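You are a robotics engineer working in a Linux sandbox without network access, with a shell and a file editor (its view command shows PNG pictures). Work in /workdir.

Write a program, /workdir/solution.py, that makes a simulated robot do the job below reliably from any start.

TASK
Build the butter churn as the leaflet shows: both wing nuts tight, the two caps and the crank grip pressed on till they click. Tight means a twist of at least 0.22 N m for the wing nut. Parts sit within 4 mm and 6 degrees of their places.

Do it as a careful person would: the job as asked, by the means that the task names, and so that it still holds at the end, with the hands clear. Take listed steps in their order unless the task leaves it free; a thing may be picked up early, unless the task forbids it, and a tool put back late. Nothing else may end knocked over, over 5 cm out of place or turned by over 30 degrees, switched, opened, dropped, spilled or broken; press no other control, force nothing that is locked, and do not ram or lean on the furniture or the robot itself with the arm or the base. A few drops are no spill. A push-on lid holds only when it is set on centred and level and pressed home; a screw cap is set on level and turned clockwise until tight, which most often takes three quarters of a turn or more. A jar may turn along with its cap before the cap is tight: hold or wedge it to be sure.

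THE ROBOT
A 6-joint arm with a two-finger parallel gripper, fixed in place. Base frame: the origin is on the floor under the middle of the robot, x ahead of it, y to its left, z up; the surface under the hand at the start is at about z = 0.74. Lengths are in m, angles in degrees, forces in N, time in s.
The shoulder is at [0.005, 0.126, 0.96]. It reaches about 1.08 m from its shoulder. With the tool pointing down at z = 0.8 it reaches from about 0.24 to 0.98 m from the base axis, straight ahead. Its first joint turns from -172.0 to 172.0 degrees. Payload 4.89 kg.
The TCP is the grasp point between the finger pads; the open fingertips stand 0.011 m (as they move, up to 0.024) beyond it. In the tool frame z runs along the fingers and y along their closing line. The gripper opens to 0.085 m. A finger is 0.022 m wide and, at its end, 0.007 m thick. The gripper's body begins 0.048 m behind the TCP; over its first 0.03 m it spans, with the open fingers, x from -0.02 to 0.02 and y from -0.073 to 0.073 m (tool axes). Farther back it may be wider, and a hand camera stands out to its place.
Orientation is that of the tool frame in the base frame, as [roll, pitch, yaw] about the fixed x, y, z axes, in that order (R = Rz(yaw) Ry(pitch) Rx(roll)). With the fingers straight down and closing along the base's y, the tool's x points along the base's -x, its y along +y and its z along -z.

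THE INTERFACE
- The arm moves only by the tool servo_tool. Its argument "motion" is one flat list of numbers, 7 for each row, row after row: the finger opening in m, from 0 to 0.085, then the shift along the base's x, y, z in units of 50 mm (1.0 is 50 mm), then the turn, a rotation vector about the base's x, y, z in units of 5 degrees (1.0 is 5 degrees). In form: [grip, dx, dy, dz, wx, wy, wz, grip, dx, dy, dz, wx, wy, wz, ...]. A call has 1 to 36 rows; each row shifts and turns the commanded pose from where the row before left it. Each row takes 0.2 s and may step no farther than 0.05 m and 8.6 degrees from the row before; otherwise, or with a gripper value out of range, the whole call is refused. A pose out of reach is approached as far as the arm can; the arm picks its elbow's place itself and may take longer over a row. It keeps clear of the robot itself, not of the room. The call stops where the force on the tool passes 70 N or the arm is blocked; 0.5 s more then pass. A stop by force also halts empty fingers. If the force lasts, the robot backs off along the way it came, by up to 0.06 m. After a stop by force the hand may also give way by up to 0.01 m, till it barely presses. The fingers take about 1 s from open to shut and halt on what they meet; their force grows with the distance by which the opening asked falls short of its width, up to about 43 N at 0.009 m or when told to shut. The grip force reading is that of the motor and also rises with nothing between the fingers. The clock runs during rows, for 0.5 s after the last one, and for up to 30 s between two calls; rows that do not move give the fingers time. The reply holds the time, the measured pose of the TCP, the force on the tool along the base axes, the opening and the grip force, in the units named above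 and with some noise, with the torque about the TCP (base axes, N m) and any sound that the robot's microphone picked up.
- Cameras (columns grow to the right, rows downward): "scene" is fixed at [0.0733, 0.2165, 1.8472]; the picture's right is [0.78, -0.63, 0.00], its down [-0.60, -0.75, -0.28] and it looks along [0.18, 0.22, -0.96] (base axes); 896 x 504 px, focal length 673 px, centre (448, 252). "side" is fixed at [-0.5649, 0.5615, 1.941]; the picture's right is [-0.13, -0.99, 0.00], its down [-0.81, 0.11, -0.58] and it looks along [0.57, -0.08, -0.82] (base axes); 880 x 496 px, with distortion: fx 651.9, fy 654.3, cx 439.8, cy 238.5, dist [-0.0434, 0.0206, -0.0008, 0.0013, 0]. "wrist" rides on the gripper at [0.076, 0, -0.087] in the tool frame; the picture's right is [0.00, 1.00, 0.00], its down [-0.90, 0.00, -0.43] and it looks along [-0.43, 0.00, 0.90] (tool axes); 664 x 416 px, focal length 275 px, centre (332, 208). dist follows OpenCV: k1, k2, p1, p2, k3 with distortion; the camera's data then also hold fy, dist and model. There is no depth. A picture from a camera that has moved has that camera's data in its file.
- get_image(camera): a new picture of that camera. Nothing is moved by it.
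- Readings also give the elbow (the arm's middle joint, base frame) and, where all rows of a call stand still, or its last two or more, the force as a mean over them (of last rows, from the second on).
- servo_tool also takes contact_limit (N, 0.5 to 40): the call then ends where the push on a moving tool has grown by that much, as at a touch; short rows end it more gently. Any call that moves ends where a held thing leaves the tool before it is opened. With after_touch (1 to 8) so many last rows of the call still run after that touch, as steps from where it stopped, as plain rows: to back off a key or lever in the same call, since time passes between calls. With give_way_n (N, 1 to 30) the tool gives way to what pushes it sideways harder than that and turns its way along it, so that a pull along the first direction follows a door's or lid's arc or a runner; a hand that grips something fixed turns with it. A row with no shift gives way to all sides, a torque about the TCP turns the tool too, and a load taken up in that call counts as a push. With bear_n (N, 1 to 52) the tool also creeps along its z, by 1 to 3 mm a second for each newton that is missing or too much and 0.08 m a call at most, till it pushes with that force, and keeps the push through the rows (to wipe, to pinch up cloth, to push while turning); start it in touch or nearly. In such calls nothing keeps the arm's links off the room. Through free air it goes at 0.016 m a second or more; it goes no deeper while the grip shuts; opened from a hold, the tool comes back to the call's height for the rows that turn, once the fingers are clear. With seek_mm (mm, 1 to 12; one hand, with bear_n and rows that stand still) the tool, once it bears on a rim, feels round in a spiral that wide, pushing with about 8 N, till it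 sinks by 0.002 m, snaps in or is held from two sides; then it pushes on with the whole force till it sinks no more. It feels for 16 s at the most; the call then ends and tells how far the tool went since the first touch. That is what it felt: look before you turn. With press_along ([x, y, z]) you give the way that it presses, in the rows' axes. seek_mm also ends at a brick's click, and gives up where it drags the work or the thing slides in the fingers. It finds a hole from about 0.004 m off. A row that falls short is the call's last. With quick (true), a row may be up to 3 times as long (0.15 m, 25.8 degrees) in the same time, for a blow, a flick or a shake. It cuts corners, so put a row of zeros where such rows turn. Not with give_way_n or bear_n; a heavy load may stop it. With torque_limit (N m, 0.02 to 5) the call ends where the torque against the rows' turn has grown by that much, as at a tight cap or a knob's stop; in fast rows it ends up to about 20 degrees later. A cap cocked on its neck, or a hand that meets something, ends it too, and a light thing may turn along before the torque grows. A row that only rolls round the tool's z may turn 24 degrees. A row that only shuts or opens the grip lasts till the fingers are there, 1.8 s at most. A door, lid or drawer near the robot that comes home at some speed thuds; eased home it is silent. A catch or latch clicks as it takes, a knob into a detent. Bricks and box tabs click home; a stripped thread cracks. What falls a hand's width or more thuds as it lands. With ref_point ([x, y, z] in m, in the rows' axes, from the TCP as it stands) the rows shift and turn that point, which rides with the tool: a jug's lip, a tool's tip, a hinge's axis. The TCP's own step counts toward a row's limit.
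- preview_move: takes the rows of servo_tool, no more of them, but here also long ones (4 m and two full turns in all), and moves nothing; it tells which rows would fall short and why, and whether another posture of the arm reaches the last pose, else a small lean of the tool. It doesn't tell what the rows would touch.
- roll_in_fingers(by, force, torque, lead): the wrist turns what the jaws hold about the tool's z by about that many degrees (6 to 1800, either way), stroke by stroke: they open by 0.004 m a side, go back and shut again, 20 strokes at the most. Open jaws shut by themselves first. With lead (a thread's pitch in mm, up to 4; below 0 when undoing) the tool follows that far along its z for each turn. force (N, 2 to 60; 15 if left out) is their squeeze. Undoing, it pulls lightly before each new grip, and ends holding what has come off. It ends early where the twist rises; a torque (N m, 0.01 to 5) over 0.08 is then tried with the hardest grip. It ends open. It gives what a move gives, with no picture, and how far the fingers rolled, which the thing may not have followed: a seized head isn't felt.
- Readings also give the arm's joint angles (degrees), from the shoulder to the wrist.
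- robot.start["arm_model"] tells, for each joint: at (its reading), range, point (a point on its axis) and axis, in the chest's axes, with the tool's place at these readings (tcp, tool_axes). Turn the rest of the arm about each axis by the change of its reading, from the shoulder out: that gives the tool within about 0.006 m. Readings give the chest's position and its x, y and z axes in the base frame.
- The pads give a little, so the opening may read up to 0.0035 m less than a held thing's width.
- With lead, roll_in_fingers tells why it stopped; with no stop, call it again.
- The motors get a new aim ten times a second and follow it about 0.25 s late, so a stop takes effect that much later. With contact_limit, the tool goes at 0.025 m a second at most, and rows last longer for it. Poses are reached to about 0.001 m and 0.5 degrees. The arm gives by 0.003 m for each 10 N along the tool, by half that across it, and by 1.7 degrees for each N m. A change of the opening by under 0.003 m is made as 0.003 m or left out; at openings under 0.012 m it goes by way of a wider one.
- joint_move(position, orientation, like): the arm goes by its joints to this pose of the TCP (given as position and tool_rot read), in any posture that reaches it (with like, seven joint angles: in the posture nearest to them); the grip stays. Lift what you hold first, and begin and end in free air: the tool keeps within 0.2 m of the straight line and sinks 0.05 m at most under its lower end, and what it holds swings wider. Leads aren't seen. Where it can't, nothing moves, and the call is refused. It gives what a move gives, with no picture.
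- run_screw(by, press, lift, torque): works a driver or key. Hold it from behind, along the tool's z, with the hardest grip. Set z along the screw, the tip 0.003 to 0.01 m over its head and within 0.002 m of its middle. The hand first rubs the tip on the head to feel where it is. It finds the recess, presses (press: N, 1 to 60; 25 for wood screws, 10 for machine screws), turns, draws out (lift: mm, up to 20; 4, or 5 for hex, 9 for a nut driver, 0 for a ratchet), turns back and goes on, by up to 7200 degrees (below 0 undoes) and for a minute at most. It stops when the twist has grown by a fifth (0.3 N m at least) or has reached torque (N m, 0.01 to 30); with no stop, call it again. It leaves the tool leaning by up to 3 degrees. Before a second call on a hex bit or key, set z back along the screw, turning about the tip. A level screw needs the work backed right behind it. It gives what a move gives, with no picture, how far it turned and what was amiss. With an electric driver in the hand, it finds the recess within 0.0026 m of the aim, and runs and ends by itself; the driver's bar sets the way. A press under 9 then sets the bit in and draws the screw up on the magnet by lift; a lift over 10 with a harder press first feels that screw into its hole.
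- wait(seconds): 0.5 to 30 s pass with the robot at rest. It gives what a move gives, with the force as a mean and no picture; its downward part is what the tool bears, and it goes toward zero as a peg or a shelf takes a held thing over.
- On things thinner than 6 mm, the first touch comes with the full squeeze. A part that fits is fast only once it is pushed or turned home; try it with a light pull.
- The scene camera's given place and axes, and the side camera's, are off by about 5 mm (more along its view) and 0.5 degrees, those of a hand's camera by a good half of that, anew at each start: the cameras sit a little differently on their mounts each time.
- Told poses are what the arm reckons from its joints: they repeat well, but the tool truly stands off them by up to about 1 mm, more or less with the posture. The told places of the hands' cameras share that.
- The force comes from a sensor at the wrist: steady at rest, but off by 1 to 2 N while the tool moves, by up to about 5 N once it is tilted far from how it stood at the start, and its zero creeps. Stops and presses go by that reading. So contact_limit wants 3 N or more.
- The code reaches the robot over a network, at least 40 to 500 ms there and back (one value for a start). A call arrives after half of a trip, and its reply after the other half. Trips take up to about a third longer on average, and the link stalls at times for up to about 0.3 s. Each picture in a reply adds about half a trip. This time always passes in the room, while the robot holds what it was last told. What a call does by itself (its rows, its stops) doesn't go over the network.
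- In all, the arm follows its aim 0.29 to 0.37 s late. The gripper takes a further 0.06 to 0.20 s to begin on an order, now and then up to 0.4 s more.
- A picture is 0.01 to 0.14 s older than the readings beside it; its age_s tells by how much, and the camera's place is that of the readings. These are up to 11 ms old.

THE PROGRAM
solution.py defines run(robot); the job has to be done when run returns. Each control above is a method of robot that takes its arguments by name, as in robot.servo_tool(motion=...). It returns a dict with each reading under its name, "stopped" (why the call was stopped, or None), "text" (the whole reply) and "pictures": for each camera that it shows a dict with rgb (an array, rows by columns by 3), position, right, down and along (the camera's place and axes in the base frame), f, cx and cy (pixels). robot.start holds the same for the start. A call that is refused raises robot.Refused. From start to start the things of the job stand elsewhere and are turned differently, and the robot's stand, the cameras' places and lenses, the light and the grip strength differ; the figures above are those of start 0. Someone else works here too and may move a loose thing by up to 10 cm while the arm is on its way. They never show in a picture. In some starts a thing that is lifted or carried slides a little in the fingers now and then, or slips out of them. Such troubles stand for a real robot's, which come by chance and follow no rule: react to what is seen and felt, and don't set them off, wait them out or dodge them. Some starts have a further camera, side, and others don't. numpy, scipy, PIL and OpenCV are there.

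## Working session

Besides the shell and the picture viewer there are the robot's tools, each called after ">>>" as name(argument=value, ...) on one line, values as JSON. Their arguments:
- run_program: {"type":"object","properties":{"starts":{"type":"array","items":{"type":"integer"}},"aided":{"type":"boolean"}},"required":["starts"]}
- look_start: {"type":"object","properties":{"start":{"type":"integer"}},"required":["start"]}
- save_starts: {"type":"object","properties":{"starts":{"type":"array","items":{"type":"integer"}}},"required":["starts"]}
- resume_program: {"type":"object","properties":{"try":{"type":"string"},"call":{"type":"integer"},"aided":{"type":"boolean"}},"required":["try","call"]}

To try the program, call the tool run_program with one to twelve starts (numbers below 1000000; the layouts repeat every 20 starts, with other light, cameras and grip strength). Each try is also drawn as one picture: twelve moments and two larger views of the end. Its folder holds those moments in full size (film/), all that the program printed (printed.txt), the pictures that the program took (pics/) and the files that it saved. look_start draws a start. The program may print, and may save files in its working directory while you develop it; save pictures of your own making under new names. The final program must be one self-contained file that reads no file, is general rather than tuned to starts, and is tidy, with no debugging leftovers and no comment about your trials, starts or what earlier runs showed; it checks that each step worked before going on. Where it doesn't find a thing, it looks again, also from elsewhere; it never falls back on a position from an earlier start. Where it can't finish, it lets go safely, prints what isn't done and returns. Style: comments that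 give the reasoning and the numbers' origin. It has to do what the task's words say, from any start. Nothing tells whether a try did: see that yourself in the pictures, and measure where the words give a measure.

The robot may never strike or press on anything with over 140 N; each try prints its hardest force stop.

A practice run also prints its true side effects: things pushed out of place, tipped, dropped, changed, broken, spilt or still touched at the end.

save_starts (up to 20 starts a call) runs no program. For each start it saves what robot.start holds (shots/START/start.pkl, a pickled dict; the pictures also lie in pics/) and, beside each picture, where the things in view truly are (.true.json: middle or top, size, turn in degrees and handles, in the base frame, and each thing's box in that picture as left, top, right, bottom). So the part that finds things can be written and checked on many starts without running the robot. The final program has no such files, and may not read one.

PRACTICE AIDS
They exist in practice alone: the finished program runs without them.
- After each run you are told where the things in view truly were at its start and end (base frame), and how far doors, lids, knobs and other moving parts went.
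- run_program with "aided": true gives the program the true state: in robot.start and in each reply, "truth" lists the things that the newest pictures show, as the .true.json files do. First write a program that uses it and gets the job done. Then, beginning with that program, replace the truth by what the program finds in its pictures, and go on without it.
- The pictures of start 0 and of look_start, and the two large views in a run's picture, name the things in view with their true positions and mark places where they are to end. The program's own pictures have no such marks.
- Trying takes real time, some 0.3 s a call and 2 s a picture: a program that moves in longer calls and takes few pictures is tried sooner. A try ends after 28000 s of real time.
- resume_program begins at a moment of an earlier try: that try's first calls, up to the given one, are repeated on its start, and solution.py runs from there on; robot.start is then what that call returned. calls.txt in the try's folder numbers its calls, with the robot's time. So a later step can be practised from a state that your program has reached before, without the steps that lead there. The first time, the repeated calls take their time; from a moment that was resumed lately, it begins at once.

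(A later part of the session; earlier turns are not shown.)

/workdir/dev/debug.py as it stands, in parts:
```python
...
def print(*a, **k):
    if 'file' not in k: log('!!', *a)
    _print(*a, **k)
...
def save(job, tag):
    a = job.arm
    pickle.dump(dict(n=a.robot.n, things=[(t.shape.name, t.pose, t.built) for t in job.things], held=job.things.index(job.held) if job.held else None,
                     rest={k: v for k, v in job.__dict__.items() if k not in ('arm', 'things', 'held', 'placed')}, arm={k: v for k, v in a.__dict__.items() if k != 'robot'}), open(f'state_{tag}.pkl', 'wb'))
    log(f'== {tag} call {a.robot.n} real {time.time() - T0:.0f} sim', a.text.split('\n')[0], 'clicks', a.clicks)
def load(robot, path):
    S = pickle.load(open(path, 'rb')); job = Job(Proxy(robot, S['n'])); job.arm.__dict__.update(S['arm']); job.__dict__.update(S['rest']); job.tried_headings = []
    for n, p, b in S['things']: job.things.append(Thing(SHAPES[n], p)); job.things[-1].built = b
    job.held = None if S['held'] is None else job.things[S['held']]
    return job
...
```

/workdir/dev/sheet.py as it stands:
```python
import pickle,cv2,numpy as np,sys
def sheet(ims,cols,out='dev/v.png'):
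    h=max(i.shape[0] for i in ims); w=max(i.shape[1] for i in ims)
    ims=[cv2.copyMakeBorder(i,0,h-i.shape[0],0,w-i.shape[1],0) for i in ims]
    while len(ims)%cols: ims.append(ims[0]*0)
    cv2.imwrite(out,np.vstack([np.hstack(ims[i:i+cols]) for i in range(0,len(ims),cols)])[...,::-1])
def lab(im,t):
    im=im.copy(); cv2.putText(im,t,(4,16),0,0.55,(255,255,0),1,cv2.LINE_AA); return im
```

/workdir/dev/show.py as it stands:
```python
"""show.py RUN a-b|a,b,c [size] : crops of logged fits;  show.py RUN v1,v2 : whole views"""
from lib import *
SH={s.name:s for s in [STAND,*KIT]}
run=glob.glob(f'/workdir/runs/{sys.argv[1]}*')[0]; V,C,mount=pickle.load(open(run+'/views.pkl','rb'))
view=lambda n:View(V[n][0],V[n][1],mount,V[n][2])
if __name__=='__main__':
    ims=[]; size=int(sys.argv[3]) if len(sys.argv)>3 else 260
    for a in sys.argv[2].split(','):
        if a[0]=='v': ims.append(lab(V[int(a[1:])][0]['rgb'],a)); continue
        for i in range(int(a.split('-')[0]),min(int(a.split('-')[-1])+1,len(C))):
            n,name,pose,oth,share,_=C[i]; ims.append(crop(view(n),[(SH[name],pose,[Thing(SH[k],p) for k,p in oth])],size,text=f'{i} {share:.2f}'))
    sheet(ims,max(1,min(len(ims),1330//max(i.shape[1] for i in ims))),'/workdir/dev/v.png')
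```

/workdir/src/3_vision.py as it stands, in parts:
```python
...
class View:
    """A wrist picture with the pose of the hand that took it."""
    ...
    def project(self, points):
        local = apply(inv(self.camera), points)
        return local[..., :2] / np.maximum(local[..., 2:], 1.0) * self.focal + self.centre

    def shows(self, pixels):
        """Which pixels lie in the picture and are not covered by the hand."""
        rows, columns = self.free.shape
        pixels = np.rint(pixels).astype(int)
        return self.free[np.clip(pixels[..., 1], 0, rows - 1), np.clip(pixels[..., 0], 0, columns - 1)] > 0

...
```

>>> run_program(starts=[304,309,312,313,314,315,317,319,320,322,325,327])

```text
start 304: the program ran to its end; ended at 1171 s after 539 calls; force stops 0; side effects: none; picture: runs/036_start304/film.png
truly, at the start (base frame, m): churn stand middle [0.457, 0.466, 0.83], turned -49.0 degrees; rubber seat middle [0.373, 0.73, 0.754], turned -37.0 degrees; churn pot middle [0.249, 0.818, 0.796], turned -37.0 degrees; square shaft middle [0.277, 0.546, 0.83], turned -37.0 degrees; wooden dasher middle [0.219, 0.602, 0.754], turned -37.0 degrees; wooden dasher middle [0.304, 0.647, 0.754], turned -37.0 degrees; wooden spacer middle [0.548, 0.235, 0.754], turned -45.0 degrees; splash lid middle [0.15, 0.693, 0.754], turned -37.0 degrees; churn bridge middle [0.779, 0.303, 0.777], turned -45.0 degrees; flanged bush middle [0.594, 0.281, 0.75], turned -45.0 degrees; small gear middle [0.598, 0.186, 0.756], turned -45.0 degrees; thrust washer middle [0.644, 0.232, 0.754], turned -45.0 degrees; crank wheel middle [0.703, 0.101, 0.761], turned -45.0 degrees; wing nut middle [0.651, 0.331, 0.753], turned 25.0 degrees; wing nut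 middle [0.702, 0.294, 0.753], turned 25.0 degrees; shaft cap middle [0.695, 0.202, 0.751], turned -45.0 degrees
truly, at the end (base frame, m): churn stand middle [0.457, 0.465, 0.83], turned -49.0 degrees; rubber seat middle [0.457, 0.465, 0.766], turned -142.0 degrees; churn pot middle [0.457, 0.465, 0.821], turned -112.0 degrees; square shaft middle [0.456, 0.466, 0.86], turned -139.0 degrees; wooden dasher middle [0.456, 0.466, 0.845], turned -49.0 degrees; wooden dasher middle [0.456, 0.466, 0.805], turned -49.0 degrees; wooden spacer middle [0.456, 0.466, 0.825], turned -6.0 degrees; splash lid middle [0.457, 0.464, 0.878], turned -71.0 degrees; churn bridge middle [0.438, 0.449, 0.921], turned -49.0 degrees; flanged bush middle [0.457, 0.466, 0.906], turned 11.0 degrees; small gear middle [0.457, 0.467, 0.924], turned -49.0 degrees; thrust washer middle [0.417, 0.431, 0.91], turned -29.0 degrees; crank wheel middle [0.417, 0.431, 0.929], turned -49.0 degrees; wing nut middle [0.513, 0.401, 0.917], turned 109.0 degrees; wing nut middle [0.401, 0.529, 0.917], turned 116.0 degrees; shaft cap middle [0.457, 0.467, 0.944], turned -19.0 degrees
The churn is built.

start 309: the program ran to its end; ended at 1179 s after 546 calls; force stops 0; side effects: none; picture: runs/036_start309/film.png
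truly, at the start (base frame, m): churn stand middle [0.445, 0.439, 0.83], turned -38.0 degrees; rubber seat middle [0.35, 0.701, 0.754], turned -41.0 degrees; churn pot middle [0.237, 0.789, 0.796], turned -56.0 degrees; square shaft middle [0.242, 0.523, 0.83], turned -41.0 degrees; wooden dasher middle [0.188, 0.583, 0.754], turned -41.0 degrees; wooden dasher middle [0.276, 0.623, 0.754], turned -41.0 degrees; wooden spacer middle [0.499, 0.234, 0.754], turned -45.0 degrees; splash lid middle [0.125, 0.678, 0.754], turned -41.0 degrees; churn bridge middle [0.791, 0.292, 0.777], turned -39.0 degrees; flanged bush middle [0.545, 0.28, 0.75], turned -45.0 degrees; small gear middle [0.548, 0.185, 0.756], turned -45.0 degrees; thrust washer middle [0.594, 0.231, 0.754], turned -45.0 degrees; crank wheel middle [0.654, 0.1, 0.761], turned -45.0 degrees; wing nut middle [0.602, 0.33, 0.753], turned 25.0 degrees; wing nut middle [0.652, 0.293, 0.753], turned 25.0 degrees; shaft cap middle [0.645, 0.201, 0.751], turned -45.0 degrees
truly, at the end (base frame, m): churn stand middle [0.445, 0.439, 0.83], turned -38.0 degrees; rubber seat middle [0.445, 0.439, 0.766], turned -135.0 degrees; churn pot middle [0.445, 0.438, 0.821], turned -119.0 degrees; square shaft middle [0.445, 0.439, 0.859], turned -127.0 degrees; wooden dasher middle [0.445, 0.438, 0.845], turned -37.0 degrees; wooden dasher middle [0.445, 0.438, 0.805], turned -37.0 degrees; wooden spacer middle [0.445, 0.439, 0.825], turned 18.0 degrees; splash lid middle [0.445, 0.438, 0.878], turned -61.0 degrees; churn bridge middle [0.43, 0.419, 0.921], turned -38.0 degrees; flanged bush middle [0.445, 0.439, 0.906], turned 23.0 degrees; small gear middle [0.445, 0.439, 0.924], turned -37.0 degrees; thrust washer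 middle [0.413, 0.398, 0.91], turned -38.0 degrees; crank wheel middle [0.413, 0.398, 0.929], turned -38.0 degrees; wing nut middle [0.512, 0.387, 0.917], turned 124.0 degrees; wing nut middle [0.378, 0.491, 0.917], turned 125.0 degrees; shaft cap middle [0.445, 0.439, 0.944], turned -9.0 degrees
The churn is built.

start 312: the program ran to its end; ended at 1229 s after 545 calls; force stops 0; side effects: none; picture: runs/036_start312/film.png
truly, at the start (base frame, m): churn stand middle [0.35, 0.504, 0.83], turned -60.0 degrees; rubber seat middle [0.241, 0.71, 0.754], turned -45.0 degrees; churn pot middle [0.13, 0.814, 0.796], turned -45.0 degrees; square shaft middle [0.121, 0.541, 0.83], turned -45.0 degrees; wooden dasher middle [0.071, 0.604, 0.754], turned -45.0 degrees; wooden dasher middle [0.161, 0.638, 0.754], turned -45.0 degrees; wooden spacer middle [0.423, 0.236, 0.754], turned -38.0 degrees; splash lid middle [0.015, 0.703, 0.754], turned -45.0 degrees; churn bridge middle [0.752, 0.334, 0.777], turned 36.0 degrees; flanged bush middle [0.463, 0.287, 0.75], turned -38.0 degrees; small gear middle [0.478, 0.193, 0.756], turned -38.0 degrees; thrust washer middle [0.518, 0.244, 0.754], turned -38.0 degrees; crank wheel middle [0.593, 0.121, 0.761], turned -38.0 degrees; wing nut middle [0.514, 0.343, 0.753], turned 32.0 degrees; wing nut middle [0.569, 0.312, 0.753], turned 32.0 degrees; shaft cap middle [0.572, 0.22, 0.751], turned -38.0 degrees
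truly, at the end (base frame, m): churn stand middle [0.35, 0.504, 0.83], turned -60.0 degrees; rubber seat middle [0.349, 0.504, 0.766], turned -161.0 degrees; churn pot middle [0.349, 0.503, 0.821], turned -146.0 degrees; square shaft middle [0.35, 0.504, 0.859], turned -151.0 degrees; wooden dasher middle [0.35, 0.504, 0.845], turned -59.0 degrees; wooden dasher middle [0.349, 0.504, 0.805], turned -61.0 degrees; wooden spacer middle [0.35, 0.503, 0.825], turned -14.0 degrees; splash lid middle [0.349, 0.504, 0.878], turned -105.0 degrees; churn bridge middle [0.328, 0.492, 0.921], turned -60.0 degrees; flanged bush middle [0.35, 0.505, 0.906], turned 9.0 degrees; small gear middle [0.35, 0.505, 0.924], turned -61.0 degrees; thrust washer middle [0.304, 0.479, 0.91], turned -37.0 degrees; crank wheel middle [0.304, 0.479, 0.929], turned -61.0 degrees; wing nut middle [0.392, 0.43, 0.917], turned 107.0 degrees; wing nut middle [0.308, 0.578, 0.917], turned 105.0 degrees; shaft cap middle [0.35, 0.504, 0.944], turned -24.0 degrees
The churn is built.

start 313: the program ran to its end; ended at 1378 s after 549 calls; force stops 0; side effects: none; picture: runs/036_start313/film.png
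truly, at the start (base frame, m): churn stand middle [0.414, 0.512, 0.83], turned -45.0 degrees; rubber seat middle [0.285, 0.688, 0.754], turned -45.0 degrees; churn pot middle [0.158, 0.79, 0.796], turned 47.0 degrees; square shaft middle [0.165, 0.518, 0.83], turned -45.0 degrees; wooden dasher middle [0.115, 0.582, 0.754], turned -45.0 degrees; wooden dasher middle [0.205, 0.615, 0.754], turned -45.0 degrees; wooden spacer middle [0.455, 0.224, 0.754], turned -40.0 degrees; splash lid middle [0.059, 0.681, 0.754], turned -45.0 degrees; churn bridge middle [0.769, 0.277, 0.777], turned -24.0 degrees; flanged bush middle [0.497, 0.274, 0.75], turned -40.0 degrees; small gear middle [0.509, 0.179, 0.756], turned -40.0 degrees; thrust washer middle [0.551, 0.228, 0.754], turned -40.0 degrees; crank wheel middle [0.621, 0.103, 0.761], turned -40.0 degrees; wing nut middle [0.549, 0.328, 0.753], turned 30.0 degrees; wing nut middle [0.603, 0.295, 0.753], turned 30.0 degrees; shaft cap middle [0.604, 0.203, 0.751], turned -40.0 degrees
truly, at the end (base frame, m): churn stand middle [0.414, 0.512, 0.83], turned -45.0 degrees; rubber seat middle [0.413, 0.511, 0.766], turned -147.0 degrees; churn pot middle [0.414, 0.511, 0.821], turned -44.0 degrees; square shaft middle [0.414, 0.511, 0.859], turned -135.0 degrees; wooden dasher middle [0.414, 0.511, 0.845], turned -45.0 degrees; wooden dasher middle [0.414, 0.511, 0.805], turned -45.0 degrees; wooden spacer middle [0.414, 0.511, 0.825], turned -25.0 degrees; splash lid middle [0.414, 0.512, 0.878], turned -91.0 degrees; churn bridge middle [0.397, 0.494, 0.921], turned -46.0 degrees; flanged bush middle [0.415, 0.512, 0.906], turned 24.0 degrees; small gear middle [0.415, 0.512, 0.924], turned -45.0 degrees; thrust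 washer middle [0.377, 0.475, 0.91], turned -23.0 degrees; crank wheel middle [0.377, 0.475, 0.929], turned -45.0 degrees; wing nut middle [0.354, 0.572, 0.917], turned 121.0 degrees; wing nut middle [0.473, 0.451, 0.917], turned 115.0 degrees; shaft cap middle [0.415, 0.511, 0.944], turned -15.0 degrees
The dasher is no longer where it was.
The small gear: it won't go onto its seat.
The churn is built.

start 314: the program ran to its end; ended at 1249 s after 542 calls; force stops 0; side effects: none; picture: runs/036_start314/film.png
truly, at the start (base frame, m): churn stand middle [0.374, 0.592, 0.83], turned -49.0 degrees; rubber seat middle [0.244, 0.806, 0.754], turned -40.0 degrees; churn pot middle [0.125, 0.901, 0.796], turned -40.0 degrees; square shaft middle [0.139, 0.627, 0.83], turned -40.0 degrees; wooden dasher middle [0.084, 0.686, 0.754], turned -40.0 degrees; wooden dasher middle [0.171, 0.727, 0.754], turned -40.0 degrees; wooden spacer middle [0.404, 0.357, 0.754], turned -44.0 degrees; splash lid middle [0.019, 0.78, 0.754], turned -40.0 degrees; churn bridge middle [0.635, 0.428, 0.777], turned -44.0 degrees; flanged bush middle [0.45, 0.404, 0.75], turned -44.0 degrees; small gear middle [0.454, 0.308, 0.756], turned -44.0 degrees; thrust washer middle [0.5, 0.355, 0.754], turned -44.0 degrees; crank wheel middle [0.561, 0.225, 0.761], turned -44.0 degrees; wing nut middle [0.506, 0.454, 0.753], turned 26.0 degrees; wing nut middle [0.557, 0.418, 0.753], turned 26.0 degrees; shaft cap middle [0.551, 0.326, 0.751], turned -44.0 degrees
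truly, at the end (base frame, m): churn stand middle [0.374, 0.592, 0.83], turned -49.0 degrees; rubber seat middle [0.374, 0.592, 0.766], turned -145.0 degrees; churn pot middle [0.374, 0.591, 0.821], turned -133.0 degrees; square shaft middle [0.374, 0.591, 0.859], turned -138.0 degrees; wooden dasher middle [0.374, 0.591, 0.845], turned -48.0 degrees; wooden dasher middle [0.374, 0.591, 0.805], turned -48.0 degrees; wooden spacer middle [0.374, 0.591, 0.825], turned -35.0 degrees; splash lid middle [0.374, 0.591, 0.878], turned -89.0 degrees; churn bridge middle [0.355, 0.575, 0.921], turned -49.0 degrees; flanged bush middle [0.374, 0.591, 0.906], turned 12.0 degrees; small gear middle [0.374, 0.592, 0.924], turned -48.0 degrees; thrust washer middle [0.334, 0.557, 0.91], turned -21.0 degrees; crank wheel middle [0.335, 0.557, 0.929], turned -48.0 degrees; wing nut middle [0.318, 0.656, 0.917], turned 117.0 degrees; wing nut middle [0.43, 0.527, 0.917], turned 119.0 degrees; shaft cap middle [0.374, 0.591, 0.944], turned -33.0 degrees
The churn is built.

start 315: the program ran to its end; ended at 1184 s after 566 calls; force stops 0; side effects: none; picture: runs/036_start315/film.png
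truly, at the start (base frame, m): churn stand middle [0.356, 0.588, 0.83], turned -35.0 degrees; rubber seat middle [0.285, 0.833, 0.754], turned -43.0 degrees; churn pot middle [0.183, 0.947, 0.796], turned 85.0 degrees; square shaft middle [0.17, 0.66, 0.83], turned -43.0 degrees; wooden dasher middle [0.119, 0.722, 0.754], turned -43.0 degrees; wooden dasher middle [0.207, 0.758, 0.754], turned -43.0 degrees; wooden spacer middle [0.431, 0.389, 0.754], turned -45.0 degrees; splash lid middle [0.059, 0.82, 0.754], turned -43.0 degrees; churn bridge middle [0.76, 0.454, 0.777], turned -141.0 degrees; flanged bush middle [0.477, 0.434, 0.75], turned -45.0 degrees; small gear middle [0.48, 0.339, 0.756], turned -45.0 degrees; thrust washer middle [0.526, 0.385, 0.754], turned -45.0 degrees; crank wheel middle [0.585, 0.253, 0.761], turned -45.0 degrees; wing nut middle [0.534, 0.483, 0.753], turned 25.0 degrees; wing nut middle [0.584, 0.446, 0.753], turned 25.0 degrees; shaft cap middle [0.577, 0.354, 0.751], turned -45.0 degrees
truly, at the end (base frame, m): churn stand middle [0.356, 0.588, 0.83], turned -35.0 degrees; rubber seat middle [0.356, 0.588, 0.766], turned -134.0 degrees; churn pot middle [0.356, 0.587, 0.821], turned 75.0 degrees; square shaft middle [0.357, 0.588, 0.86], turned -125.0 degrees; wooden dasher middle [0.356, 0.587, 0.805], turned -34.0 degrees; wooden dasher middle [0.357, 0.588, 0.845], turned -33.0 degrees; wooden spacer middle [0.357, 0.588, 0.825], turned -25.0 degrees; splash lid middle [0.357, 0.587, 0.878], turned -78.0 degrees; churn bridge middle [0.342, 0.568, 0.921], turned -35.0 degrees; flanged bush middle [0.357, 0.589, 0.906], turned 10.0 degrees; small gear middle [0.358, 0.589, 0.924], turned -35.0 degrees; thrust washer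 middle [0.326, 0.546, 0.91], turned -13.0 degrees; crank wheel middle [0.327, 0.546, 0.929], turned -35.0 degrees; wing nut middle [0.286, 0.636, 0.917], turned -46.0 degrees; wing nut middle [0.426, 0.539, 0.917], turned 125.0 degrees; shaft cap middle [0.358, 0.589, 0.944], turned -19.0 degrees
The churn is built.

start 317: the program ran to its end; ended at 1431 s after 534 calls; force stops 0; side effects: none; picture: runs/036_start317/film.png
truly, at the start (base frame, m): churn stand middle [0.425, 0.49, 0.83], turned -44.0 degrees; rubber seat middle [0.309, 0.735, 0.754], turned -36.0 degrees; churn pot middle [0.183, 0.821, 0.796], turned -36.0 degrees; square shaft middle [0.216, 0.549, 0.83], turned -36.0 degrees; wooden dasher middle [0.157, 0.605, 0.754], turned -36.0 degrees; wooden dasher middle [0.241, 0.651, 0.754], turned -36.0 degrees; wooden spacer middle [0.457, 0.199, 0.754], turned -38.0 degrees; splash lid middle [0.086, 0.694, 0.754], turned -36.0 degrees; churn bridge middle [0.762, 0.222, 0.777], turned -35.0 degrees; flanged bush middle [0.497, 0.25, 0.75], turned -38.0 degrees; small gear middle [0.511, 0.155, 0.756], turned -38.0 degrees; thrust washer middle [0.552, 0.206, 0.754], turned -38.0 degrees; crank wheel middle [0.626, 0.083, 0.761], turned -38.0 degrees; wing nut middle [0.548, 0.305, 0.753], turned 32.0 degrees; wing nut middle [0.602, 0.274, 0.753], turned 32.0 degrees; shaft cap middle [0.606, 0.182, 0.751], turned -38.0 degrees
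truly, at the end (base frame, m): churn stand middle [0.425, 0.49, 0.83], turned -44.0 degrees; rubber seat middle [0.424, 0.489, 0.766], turned -135.0 degrees; churn pot middle [0.425, 0.489, 0.821], turned -120.0 degrees; square shaft middle [0.425, 0.489, 0.859], turned -134.0 degrees; wooden dasher middle [0.425, 0.489, 0.845], turned -44.0 degrees; wooden dasher middle [0.425, 0.489, 0.805], turned -44.0 degrees; wooden spacer middle [0.426, 0.489, 0.825], turned 9.0 degrees; splash lid middle [0.426, 0.489, 0.878], turned -80.0 degrees; churn bridge middle [0.407, 0.472, 0.921], turned -44.0 degrees; flanged bush middle [0.426, 0.49, 0.906], turned 3.0 degrees; small gear middle [0.426, 0.49, 0.924], turned -44.0 degrees; thrust washer middle [0.388, 0.453, 0.91], turned -21.0 degrees; crank wheel middle [0.389, 0.453, 0.929], turned -44.0 degrees; wing nut middle [0.486, 0.431, 0.917], turned 113.0 degrees; wing nut middle [0.364, 0.549, 0.917], turned 124.0 degrees; shaft cap middle [0.426, 0.49, 0.944], turned -8.0 degrees
The churn is built.

start 319: the program ran to its end; ended at 1062 s after 457 calls; force stops 0; side effects: none; picture: runs/036_start319/film.png
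truly, at the start (base frame, m): churn stand middle [0.259, 0.468, 0.83], turned -53.0 degrees; rubber seat middle [0.179, 0.723, 0.754], turned -45.0 degrees; churn pot middle [0.083, 0.837, 0.796], turned 82.0 degrees; square shaft middle [0.059, 0.554, 0.83], turned -45.0 degrees; wooden dasher middle [0.009, 0.617, 0.754], turned -45.0 degrees; wooden dasher middle [0.099, 0.651, 0.754], turned -45.0 degrees; wooden spacer middle [0.357, 0.242, 0.754], turned -40.0 degrees; splash lid middle [-0.047, 0.716, 0.754], turned -45.0 degrees; churn bridge middle [0.667, 0.284, 0.777], turned 151.0 degrees; flanged bush middle [0.399, 0.292, 0.75], turned -40.0 degrees; small gear middle [0.411, 0.197, 0.756], turned -40.0 degrees; thrust washer middle [0.453, 0.246, 0.754], turned -40.0 degrees; crank wheel middle [0.523, 0.121, 0.761], turned -40.0 degrees; wing nut middle [0.452, 0.345, 0.753], turned 30.0 degrees; wing nut middle [0.506, 0.313, 0.753], turned 30.0 degrees; shaft cap middle [0.506, 0.221, 0.751], turned -40.0 degrees
truly, at the end (base frame, m): churn stand middle [0.259, 0.468, 0.83], turned -53.0 degrees; rubber seat middle [0.26, 0.467, 0.766], turned -169.0 degrees; churn pot middle [0.259, 0.468, 0.821], turned -11.0 degrees; square shaft middle [0.259, 0.468, 0.859], turned -143.0 degrees; wooden dasher middle [0.26, 0.468, 0.845], turned -54.0 degrees; wooden dasher middle [0.259, 0.468, 0.805], turned -53.0 degrees; wooden spacer middle [0.26, 0.468, 0.825], turned 9.0 degrees; splash lid middle [0.259, 0.468, 0.878], turned -100.0 degrees; churn bridge middle [0.24, 0.453, 0.921], turned -53.0 degrees; flanged bush middle [0.26, 0.469, 0.906], turned 14.0 degrees; small gear middle [0.411, 0.197, 0.756], turned -40.0 degrees; thrust washer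 middle [0.218, 0.436, 0.91], turned -31.0 degrees; crank wheel middle [0.523, 0.121, 0.761], turned -40.0 degrees; wing nut middle [0.311, 0.4, 0.917], turned 111.0 degrees; wing nut middle [0.535, 0.229, 0.752], turned 73.0 degrees; shaft cap middle [0.506, 0.221, 0.751], turned -40.0 degrees
The spacer: it has moved.
The wing nut: a move was cut short (stopped in row 10: the held thing left the tool; the commanded pose is now the measured one).
The wing nut is no longer where it was.
The wing nut: the wing nut is nowhere to be seen.
The wing nut is no longer where it was.
The wing nut is no longer where it was.
The wing nut is no longer where it was.
The wing nut: it lies out of reach.
The wing nut: it lies out of reach.
The wing nut: it lies out of reach.
The wing nut: it lies out of reach.
Given up: the wing nut could not be built in. Not built in: wing nut, small gear, crank wheel, black cap, yellow cap, crank grip.

start 320: the program ran to its end; ended at 1182 s after 557 calls; force stops 0; side effects: none; picture: runs/036_start320/film.png
truly, at the start (base frame, m): churn stand middle [0.273, 0.418, 0.83], turned -34.0 degrees; rubber seat middle [0.174, 0.703, 0.754], turned -31.0 degrees; churn pot middle [0.042, 0.778, 0.796], turned -31.0 degrees; square shaft middle [0.098, 0.51, 0.83], turned -31.0 degrees; wooden dasher middle [0.035, 0.56, 0.754], turned -31.0 degrees; wooden dasher middle [0.114, 0.613, 0.754], turned -31.0 degrees; wooden spacer middle [0.359, 0.209, 0.754], turned -43.0 degrees; splash lid middle [-0.044, 0.642, 0.754], turned -31.0 degrees; churn bridge middle [0.587, 0.285, 0.777], turned -43.0 degrees; flanged bush middle [0.403, 0.256, 0.75], turned -43.0 degrees; small gear middle [0.41, 0.161, 0.756], turned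 -43.0 degrees; thrust washer middle [0.454, 0.209, 0.754], turned -43.0 degrees; crank wheel middle [0.519, 0.08, 0.761], turned -43.0 degrees; wing nut middle [0.458, 0.308, 0.753], turned 27.0 degrees; wing nut middle [0.51, 0.273, 0.753], turned 27.0 degrees; shaft cap middle [0.506, 0.181, 0.751], turned -43.0 degrees
truly, at the end (base frame, m): churn stand middle [0.273, 0.417, 0.83], turned -35.0 degrees; rubber seat middle [0.273, 0.417, 0.766], turned -136.0 degrees; churn pot middle [0.272, 0.416, 0.821], turned -105.0 degrees; square shaft middle [0.272, 0.416, 0.859], turned -124.0 degrees; wooden dasher middle [0.273, 0.416, 0.805], turned -33.0 degrees; wooden dasher middle [0.272, 0.416, 0.845], turned -33.0 degrees; wooden spacer middle [0.272, 0.416, 0.825], turned -7.0 degrees; splash lid middle [0.273, 0.416, 0.878], turned -65.0 degrees; churn bridge middle [0.258, 0.396, 0.921], turned -35.0 degrees; flanged bush middle [0.273, 0.417, 0.906], turned 28.0 degrees; small gear middle [0.273, 0.417, 0.924], turned -34.0 degrees; thrust washer middle [0.242, 0.374, 0.91], turned -12.0 degrees; crank wheel middle [0.243, 0.374, 0.929], turned -35.0 degrees; wing nut middle [0.203, 0.465, 0.917], turned -47.0 degrees; wing nut middle [0.343, 0.369, 0.917], turned 130.0 degrees; shaft cap middle [0.272, 0.416, 0.944], turned -3.0 degrees
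The dasher: it has moved.
The dasher is no longer where it was.
The churn is built.

start 322: the program ran to its end; ended at 1271 s after 559 calls; force stops 0; side effects: none; picture: runs/036_start322/film.png
truly, at the start (base frame, m): churn stand middle [0.55, 0.506, 0.83], turned -48.0 degrees; rubber seat middle [0.426, 0.688, 0.754], turned -45.0 degrees; churn pot middle [0.315, 0.792, 0.796], turned -45.0 degrees; square shaft middle [0.306, 0.518, 0.83], turned -45.0 degrees; wooden dasher middle [0.257, 0.582, 0.754], turned -45.0 degrees; wooden dasher middle [0.346, 0.615, 0.754], turned -45.0 degrees; wooden spacer middle [0.607, 0.254, 0.754], turned -51.0 degrees; splash lid middle [0.2, 0.681, 0.754], turned -45.0 degrees; churn bridge middle [0.849, 0.371, 0.777], turned 152.0 degrees; flanged bush middle [0.657, 0.295, 0.75], turned -51.0 degrees; small gear middle [0.652, 0.2, 0.756], turned -51.0 degrees; thrust washer middle [0.702, 0.241, 0.754], turned -51.0 degrees; crank wheel middle [0.749, 0.105, 0.761], turned -51.0 degrees; wing nut middle [0.719, 0.339, 0.753], turned 19.0 degrees; wing nut middle [0.766, 0.297, 0.753], turned 19.0 degrees; shaft cap middle [0.75, 0.206, 0.751], turned -51.0 degrees
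truly, at the end (base frame, m): churn stand middle [0.55, 0.506, 0.83], turned -48.0 degrees; rubber seat middle [0.549, 0.506, 0.766], turned -133.0 degrees; churn pot middle [0.549, 0.505, 0.821], turned -118.0 degrees; square shaft middle [0.55, 0.506, 0.859], turned -138.0 degrees; wooden dasher middle [0.55, 0.505, 0.845], turned -47.0 degrees; wooden dasher middle [0.55, 0.506, 0.805], turned -46.0 degrees; wooden spacer middle [0.55, 0.506, 0.825], turned -22.0 degrees; splash lid middle [0.549, 0.505, 0.878], turned -78.0 degrees; churn bridge middle [0.531, 0.489, 0.921], turned -48.0 degrees; flanged bush middle [0.551, 0.506, 0.906], turned -37.0 degrees; small gear middle [0.551, 0.506, 0.924], turned -48.0 degrees; thrust washer middle [0.511, 0.471, 0.91], turned -28.0 degrees; crank wheel middle [0.511, 0.471, 0.929], turned -48.0 degrees; wing nut middle [0.606, 0.443, 0.917], turned 108.0 degrees; wing nut middle [0.493, 0.569, 0.917], turned 118.0 degrees; shaft cap middle [0.551, 0.506, 0.944], turned -24.0 degrees
The flanged bush: it has moved.
The flanged bush is no longer where it was.
The churn is built.

start 325: the program ran to its end; ended at 1230 s after 552 calls; force stops 0; side effects: none; picture: runs/036_start325/film.png
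truly, at the start (base frame, m): churn stand middle [0.439, 0.519, 0.83], turned -29.0 degrees; rubber seat middle [0.332, 0.738, 0.754], turned -42.0 degrees; churn pot middle [0.215, 0.866, 0.796], turned -43.0 degrees; square shaft middle [0.22, 0.563, 0.83], turned -42.0 degrees; wooden dasher middle [0.167, 0.624, 0.754], turned -42.0 degrees; wooden dasher middle [0.255, 0.662, 0.754], turned -42.0 degrees; wooden spacer middle [0.49, 0.279, 0.754], turned -52.0 degrees; splash lid middle [0.106, 0.721, 0.754], turned -42.0 degrees; churn bridge middle [0.8, 0.362, 0.773], turned 144.0 degrees; flanged bush middle [0.541, 0.319, 0.75], turned -52.0 degrees; small gear middle [0.533, 0.224, 0.756], turned -52.0 degrees; thrust washer middle [0.585, 0.264, 0.754], turned -52.0 degrees; crank wheel middle [0.628, 0.127, 0.761], turned -52.0 degrees; wing nut middle [0.604, 0.362, 0.753], turned 18.0 degrees; wing nut middle [0.65, 0.319, 0.753], turned 18.0 degrees; shaft cap middle [0.632, 0.229, 0.751], turned -52.0 degrees
truly, at the end (base frame, m): churn stand middle [0.439, 0.519, 0.83], turned -29.0 degrees; rubber seat middle [0.439, 0.518, 0.766], turned -171.0 degrees; churn pot middle [0.439, 0.518, 0.821], turned -117.0 degrees; square shaft middle [0.439, 0.518, 0.859], turned -119.0 degrees; wooden dasher middle [0.439, 0.519, 0.845], turned -28.0 degrees; wooden dasher middle [0.439, 0.519, 0.805], turned -29.0 degrees; wooden spacer middle [0.439, 0.519, 0.825], turned 30.0 degrees; splash lid middle [0.44, 0.518, 0.878], turned -51.0 degrees; churn bridge middle [0.427, 0.496, 0.921], turned -29.0 degrees; flanged bush middle [0.439, 0.518, 0.906], turned 41.0 degrees; small gear middle [0.439, 0.518, 0.924], turned -30.0 degrees; thrust washer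 middle [0.413, 0.473, 0.91], turned -18.0 degrees; crank wheel middle [0.414, 0.473, 0.929], turned -28.0 degrees; wing nut middle [0.365, 0.56, 0.917], turned 130.0 degrees; wing nut middle [0.513, 0.477, 0.917], turned 139.0 degrees; shaft cap middle [0.439, 0.518, 0.944], turned -8.0 degrees
The churn is built.

start 327: the program ran to its end; ended at 1223 s after 552 calls; force stops 0; side effects: none; picture: runs/036_start327/film.png
truly, at the start (base frame, m): churn stand middle [0.263, 0.489, 0.83], turned -50.0 degrees; rubber seat middle [0.188, 0.774, 0.754], turned -36.0 degrees; churn pot middle [0.062, 0.86, 0.796], turned -36.0 degrees; square shaft middle [0.096, 0.588, 0.83], turned -36.0 degrees; wooden dasher middle [0.037, 0.643, 0.754], turned -36.0 degrees; wooden dasher middle [0.12, 0.69, 0.754], turned -36.0 degrees; wooden spacer middle [0.323, 0.282, 0.754], turned -48.0 degrees; splash lid middle [-0.034, 0.732, 0.754], turned -36.0 degrees; churn bridge middle [0.577, 0.429, 0.777], turned 150.0 degrees; flanged bush middle [0.371, 0.325, 0.75], turned -48.0 degrees; small gear middle [0.369, 0.23, 0.756], turned -48.0 degrees; thrust washer middle [0.418, 0.273, 0.754], turned -48.0 degrees; crank wheel middle [0.47, 0.139, 0.761], turned -48.0 degrees; wing nut middle [0.431, 0.371, 0.753], turned 22.0 degrees; wing nut middle [0.479, 0.331, 0.753], turned 22.0 degrees; shaft cap middle [0.467, 0.24, 0.751], turned -48.0 degrees
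truly, at the end (base frame, m): churn stand middle [0.263, 0.488, 0.83], turned -51.0 degrees; rubber seat middle [0.262, 0.488, 0.766], turned -157.0 degrees; churn pot middle [0.263, 0.488, 0.821], turned -126.0 degrees; square shaft middle [0.263, 0.488, 0.859], turned -140.0 degrees; wooden dasher middle [0.263, 0.488, 0.845], turned -50.0 degrees; wooden dasher middle [0.263, 0.488, 0.805], turned -50.0 degrees; wooden spacer middle [0.263, 0.488, 0.825], turned -60.0 degrees; splash lid middle [0.263, 0.488, 0.878], turned -86.0 degrees; churn bridge middle [0.244, 0.472, 0.921], turned -50.0 degrees; flanged bush middle [0.263, 0.488, 0.906], turned -121.0 degrees; small gear middle [0.263, 0.488, 0.924], turned -50.0 degrees; thrust washer middle [0.223, 0.454, 0.91], turned -37.0 degrees; crank wheel middle [0.223, 0.454, 0.929], turned -52.0 degrees; wing nut middle [0.209, 0.554, 0.917], turned 117.0 degrees; wing nut middle [0.317, 0.423, 0.917], turned 114.0 degrees; shaft cap middle [0.263, 0.488, 0.944], turned -38.0 degrees
The churn is built.
```

```bash
cd /workdir/runs; awk '/== 11 call/,0' 036_start319/log.txt | cut -c1-230 | head -50; ls 036_start319 036_start319/film; awk '/##### small gear/,/##### crank wheel/' 036_start313/log.txt | cut -c1-170 | tail -26
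```

```text
== 11 call 344 real 1402 sim clock: 818.5 clicks 0
##### wing nut
  136 find wing nut v[94] 0.59 [505.7  312.99 743.34  -0.     0.    28.69] d [ 0.4  -0.55 -0.06 -0.   -0.   -0.57]
  137 pick wing nut v[94, 95] 0.58 [505.7  312.94 743.64  -0.     0.    29.18] d [-0.   -0.06  0.3   0.    0.    0.48]
  138 pick wing nut v[95] 0.57 [505.61 312.87 743.75  -0.    -0.    29.5 ] d [-0.08 -0.06  0.11  0.   -0.    0.32]
   #350 servo {'contact_limit': 6} [505.5 313.1 770.8] yaw 6.7 F [1.0, -0.6, 1.6] T [0.08, 0.14, 0.0] w 32.8 0.1 
   short pick 0.3 [-0.2   0.16]
  139 check_hold wing nut v[96] 0.45 [  0.57   0.18 -27.01  -0.16  -0.13  23.13] d [0.29 0.18 0.25 0.   0.02 0.65]
  140 check_hold wing nut v[96] 0.43 [  0.4    0.22 -26.57   0.01  -0.52  23.65] d [ 0.13  0.22  0.69  0.18 -0.38  1.18]
   #354 servo {} [498.8 319.4 988.6] yaw 8.4 F [0.7, 0.3, 1.4] T [-0.03, 0.09, 0.0] w 6.0 0.1 ['heard: thud', 'stopped in row 10: the held thing left the tool; the commanded pose is now the measured one']
!! The wing nut: a move was cut short (stopped in row 10: the held thing left the tool; the commanded pose is now the measured one).
  141 find wing nut v[97] 0.00 [505.7  312.93 743.64  -0.     0.    29.18] d [-0.   -0.01  0.    0.   -0.   -0.  ]
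!! The wing nut is no longer where it was.
!! The wing nut: the wing nut is nowhere to be seen.
  142 find wing nut v[120] 0.44 [413.93 668.37 747.84  -0.    -0.   134.93] d [-14.24  20.93  -0.01  -0.    -0.    -1.24]
  143 find wing nut v[121] 0.34 [416.43 669.39 747.84  -0.    -0.   136.01] d [ 2.51  1.03  0.    0.   -0.    1.08]
!! The wing nut is no longer where it was.
  144 find wing nut v[124] 0.00 [540.53 656.69 748.17   0.     0.   138.3 ] d [ 0.07  0.3  -0.    0.    0.    0.  ]
!! The wing nut is no longer where it was.
  145 find wing nut v[132] 0.01 [530.96 729.68 743.    -0.     0.   151.6 ] d [ 0.41  0.75 -0.    0.    0.    0.53]
!! The wing nut is no longer where it was.
!! The wing nut: it lies out of reach.
!! The wing nut: it lies out of reach.
!! The wing nut: it lies out of reach.
!! The wing nut: it lies out of reach.
!! Given up: the wing nut could not be built in. Not built in: wing nut, small gear, crank wheel, black cap, yellow cap, crank grip.
== end call 457 real 1614 sim clock: 1062.0 clicks 0
036_start319:
calls.txt
film
film.png
log.txt
pics
printed.txt
solution.py
state_0.pkl
state_1.pkl
state_10.pkl
state_11.pkl
state_2.pkl
state_3.pkl
state_4.pkl
state_5.pkl
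state_6.pkl
state_7.pkl
state_8.pkl
state_9.pkl
state_end.pkl
views.pkl

036_start319/film:
00_0s.png
01_36s.png
02_97s.png
03_158s.png
04_201s.png
05_255s.png
06_317s.png
07_399s.png
08_506s.png
09_697s.png
10_866s.png
11_1062s.png
  152 line_up shaft v[104] 0.65 [413.94 511.39 772.8   -0.18  -0.2  -45.44] d [-0.01  0.   -0.   -0.05 -0.07  0.33]
  153 check_hold small gear v[105] 0.68 [ -0.02   0.04 -38.95  -0.5   -1.23  22.34] d [ 0.24  0.06 -0.47  0.12  0.02 -0.21]
  154 check_hold small gear v[105] 0.73 [  0.98   0.11 -40.22  -0.48  -1.55  22.69] d [ 1.25  0.13 -1.73  0.13 -0.3   0.14]
  155 line_up shaft v[105] 0.37 [413.95 511.38 772.8   -0.18   0.09 -45.44] d [ 0.   -0.    0.    0.    0.29  0.  ]
   #422 servo {'contact_limit': 5} [415.3 511.8 964. ] yaw 22.2 F [-0.8, -0.9, -0.2] T [0.11, -0.14, 0.0] w 18.3 32.7 
   short lower -0.7 [-0.1 -0.1]
   #423 servo {'contact_limit': 5} [415.4 512.7 956.9] yaw 22.2 F [-0.5, -0.8, 0.9] T [0.08, -0.11, 0.0] w 18.3 32.5 ['stopped in row 6: TOUCH']
   short lower 5.8 [-0.3   0.13]
   #425 servo {'contact_limit': 5} [415.8 512.2 956.6] yaw 22.4 F [-0.1, 0.2, 0.6] T [-0.02, -0.13, -0.02] w 18.3 33.0 ['stopped in row 5: TOUCH']
   short lower 5.5 [ 0.1  -0.37]
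   #427 servo {'contact_limit': 5} [415.9 511.6 956.4] yaw 22.2 F [-0.5, -0.2, 1.0] T [0.08, -0.16, -0.02] w 18.3 32.4 ['stopped in row 4: TOUCH']
   short lower 5.3 [ 0.2  -0.97]
!! The small gear: it won't go onto its seat.
  156 check_hold small gear v[106] 0.54 [ -1.14  -0.07 -40.71  -0.79  -1.84  22.5 ] d [-1.12 -0.11 -1.75 -0.29 -0.61  0.17]
  157 check_hold small gear v[106] 0.76 [  0.95   0.   -44.12  -0.71  -1.83  22.53] d [ 0.97 -0.03 -5.17 -0.21 -0.6   0.2 ]
  158 line_up shaft v[106] 0.60 [413.95 511.39 772.8   -0.2    0.03 -44.86] d [ 0.    0.   -0.   -0.02 -0.06  0.58]
  159 check_hold small gear v[107] 0.73 [  1.1    0.11 -44.34  -0.57  -1.95  22.58] d [ 0.15  0.11 -0.22  0.14 -0.12  0.04]
  160 check_hold small gear v[107] 0.72 [  1.42   0.28 -44.86  -0.22  -2.07  22.92] d [ 0.47  0.28 -0.74  0.5  -0.24  0.39]
  161 line_up shaft v[107] 0.55 [413.95 511.39 772.8   -0.3    0.23 -44.85] d [ 0.   -0.   -0.   -0.1   0.19  0.  ]
   #435 servo {'contact_limit': 5} [415.9 512.  969.7] yaw 22.6 F [-0.7, -0.2, -0.2] T [0.03, -0.12, 0.02] w 18.3 32.8 
   short lower -0.5 [0.4 0.2]
   #436 servo {'contact_limit': 5} [415.7 512.5 956.5] yaw 22.1 F [-0.9, -1.2, 1.4] T [0.07, -0.15, 0.0] w 18.3 32.5 
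   short lower 0.0 [0.46 0.01]
  162 confirm small gear v[108, 109] 0.77 [415.06 512.16 912.19  -0.3   -0.05  44.15] d [ 0.24 -0.1   0.08 -0.3  -0.05 -0.13]
== 13 call 442 real 2044 sim clock: 1143.6 clicks 0
##### crank wheel
```

View /workdir/runs/036_start319/film.png

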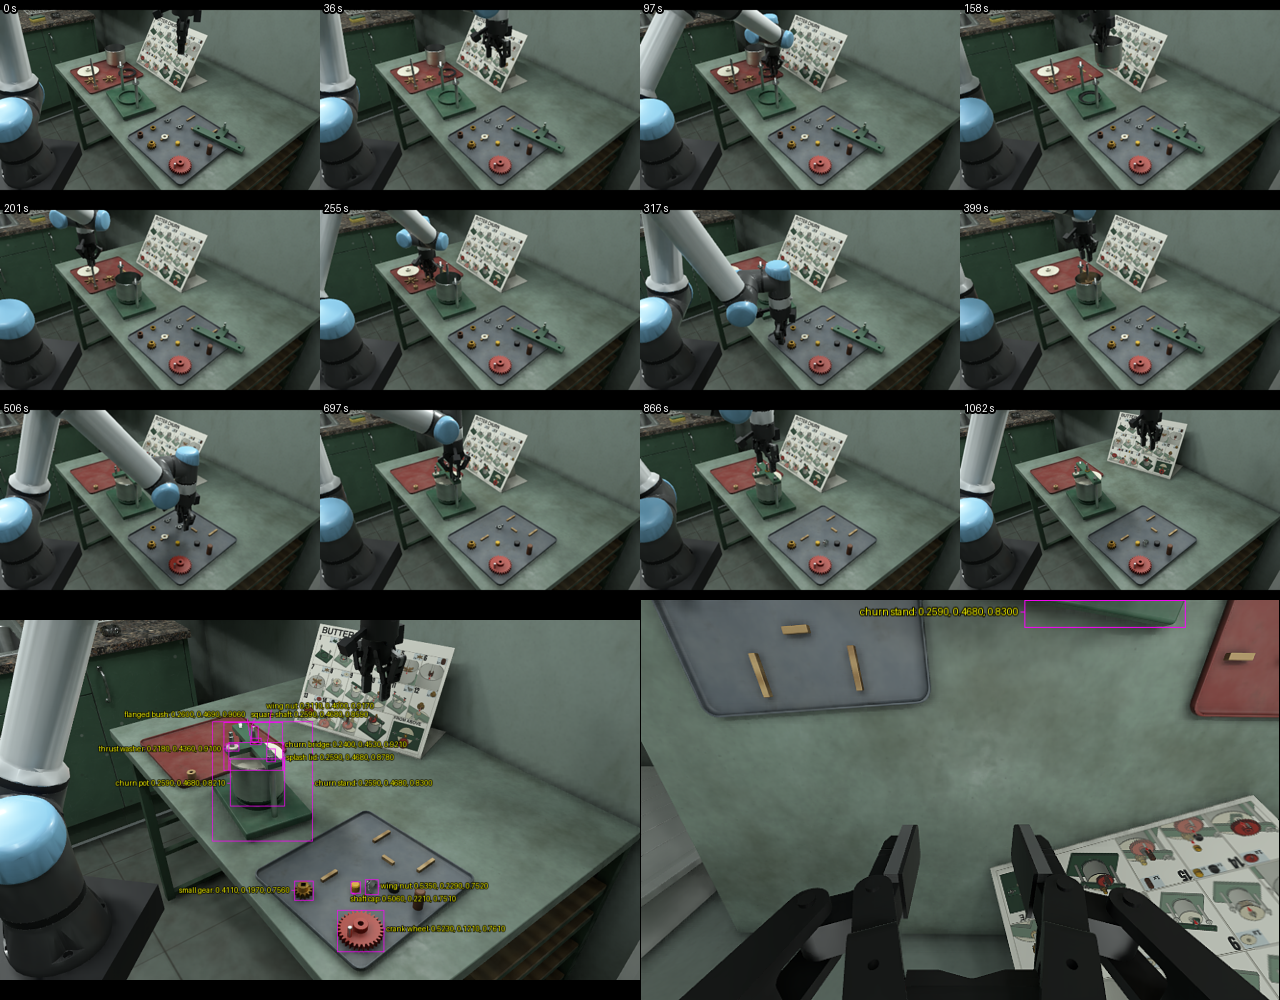

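```bash
cd /workdir/dev; cat > t12.py <<'E'
from lib import *
V,C,mount=pickle.load(open('/workdir/runs/036_start319/views.pkl','rb')); view=lambda n:View(V[n][0],V[n][1],mount,V[n][2])
ims=[]
for n in range(97,len(V)):
    v=view(n); u=v.project(np.array([535,229,752.]))
    if v.shows(u) and len(ims)<5 and 25<u[0]<639 and 25<u[1]<391:
        x,y=u.astype(int); ims.append(lab(cv2.resize(V[n][0]['rgb'][y-25:y+25,x-25:x+25],(260,260),interpolation=cv2.INTER_CUBIC),str(n)))
sheet(ims,5,'v1.png')
print([(n,V[n][1][:3,3].round()) for n in (120,121,124,132)])
E
python3 t12.py; python3 show.py 036_start319 v120,v121,v124,v132; python3 -c "
from PIL import Image
a=Image.open('v1.png');b=Image.open('v.png');c=Image.new('RGB',(max(a.width,b.width),a.height+b.height));c.paste(a,(0,0));c.paste(b,(0,a.height));c.save('v.png')"
```

```text
[(120, array([398., 718., 885.])), (121, array([384., 739., 885.])), (124, array([507., 725., 810.])), (132, array([483., 789., 806.]))]
```

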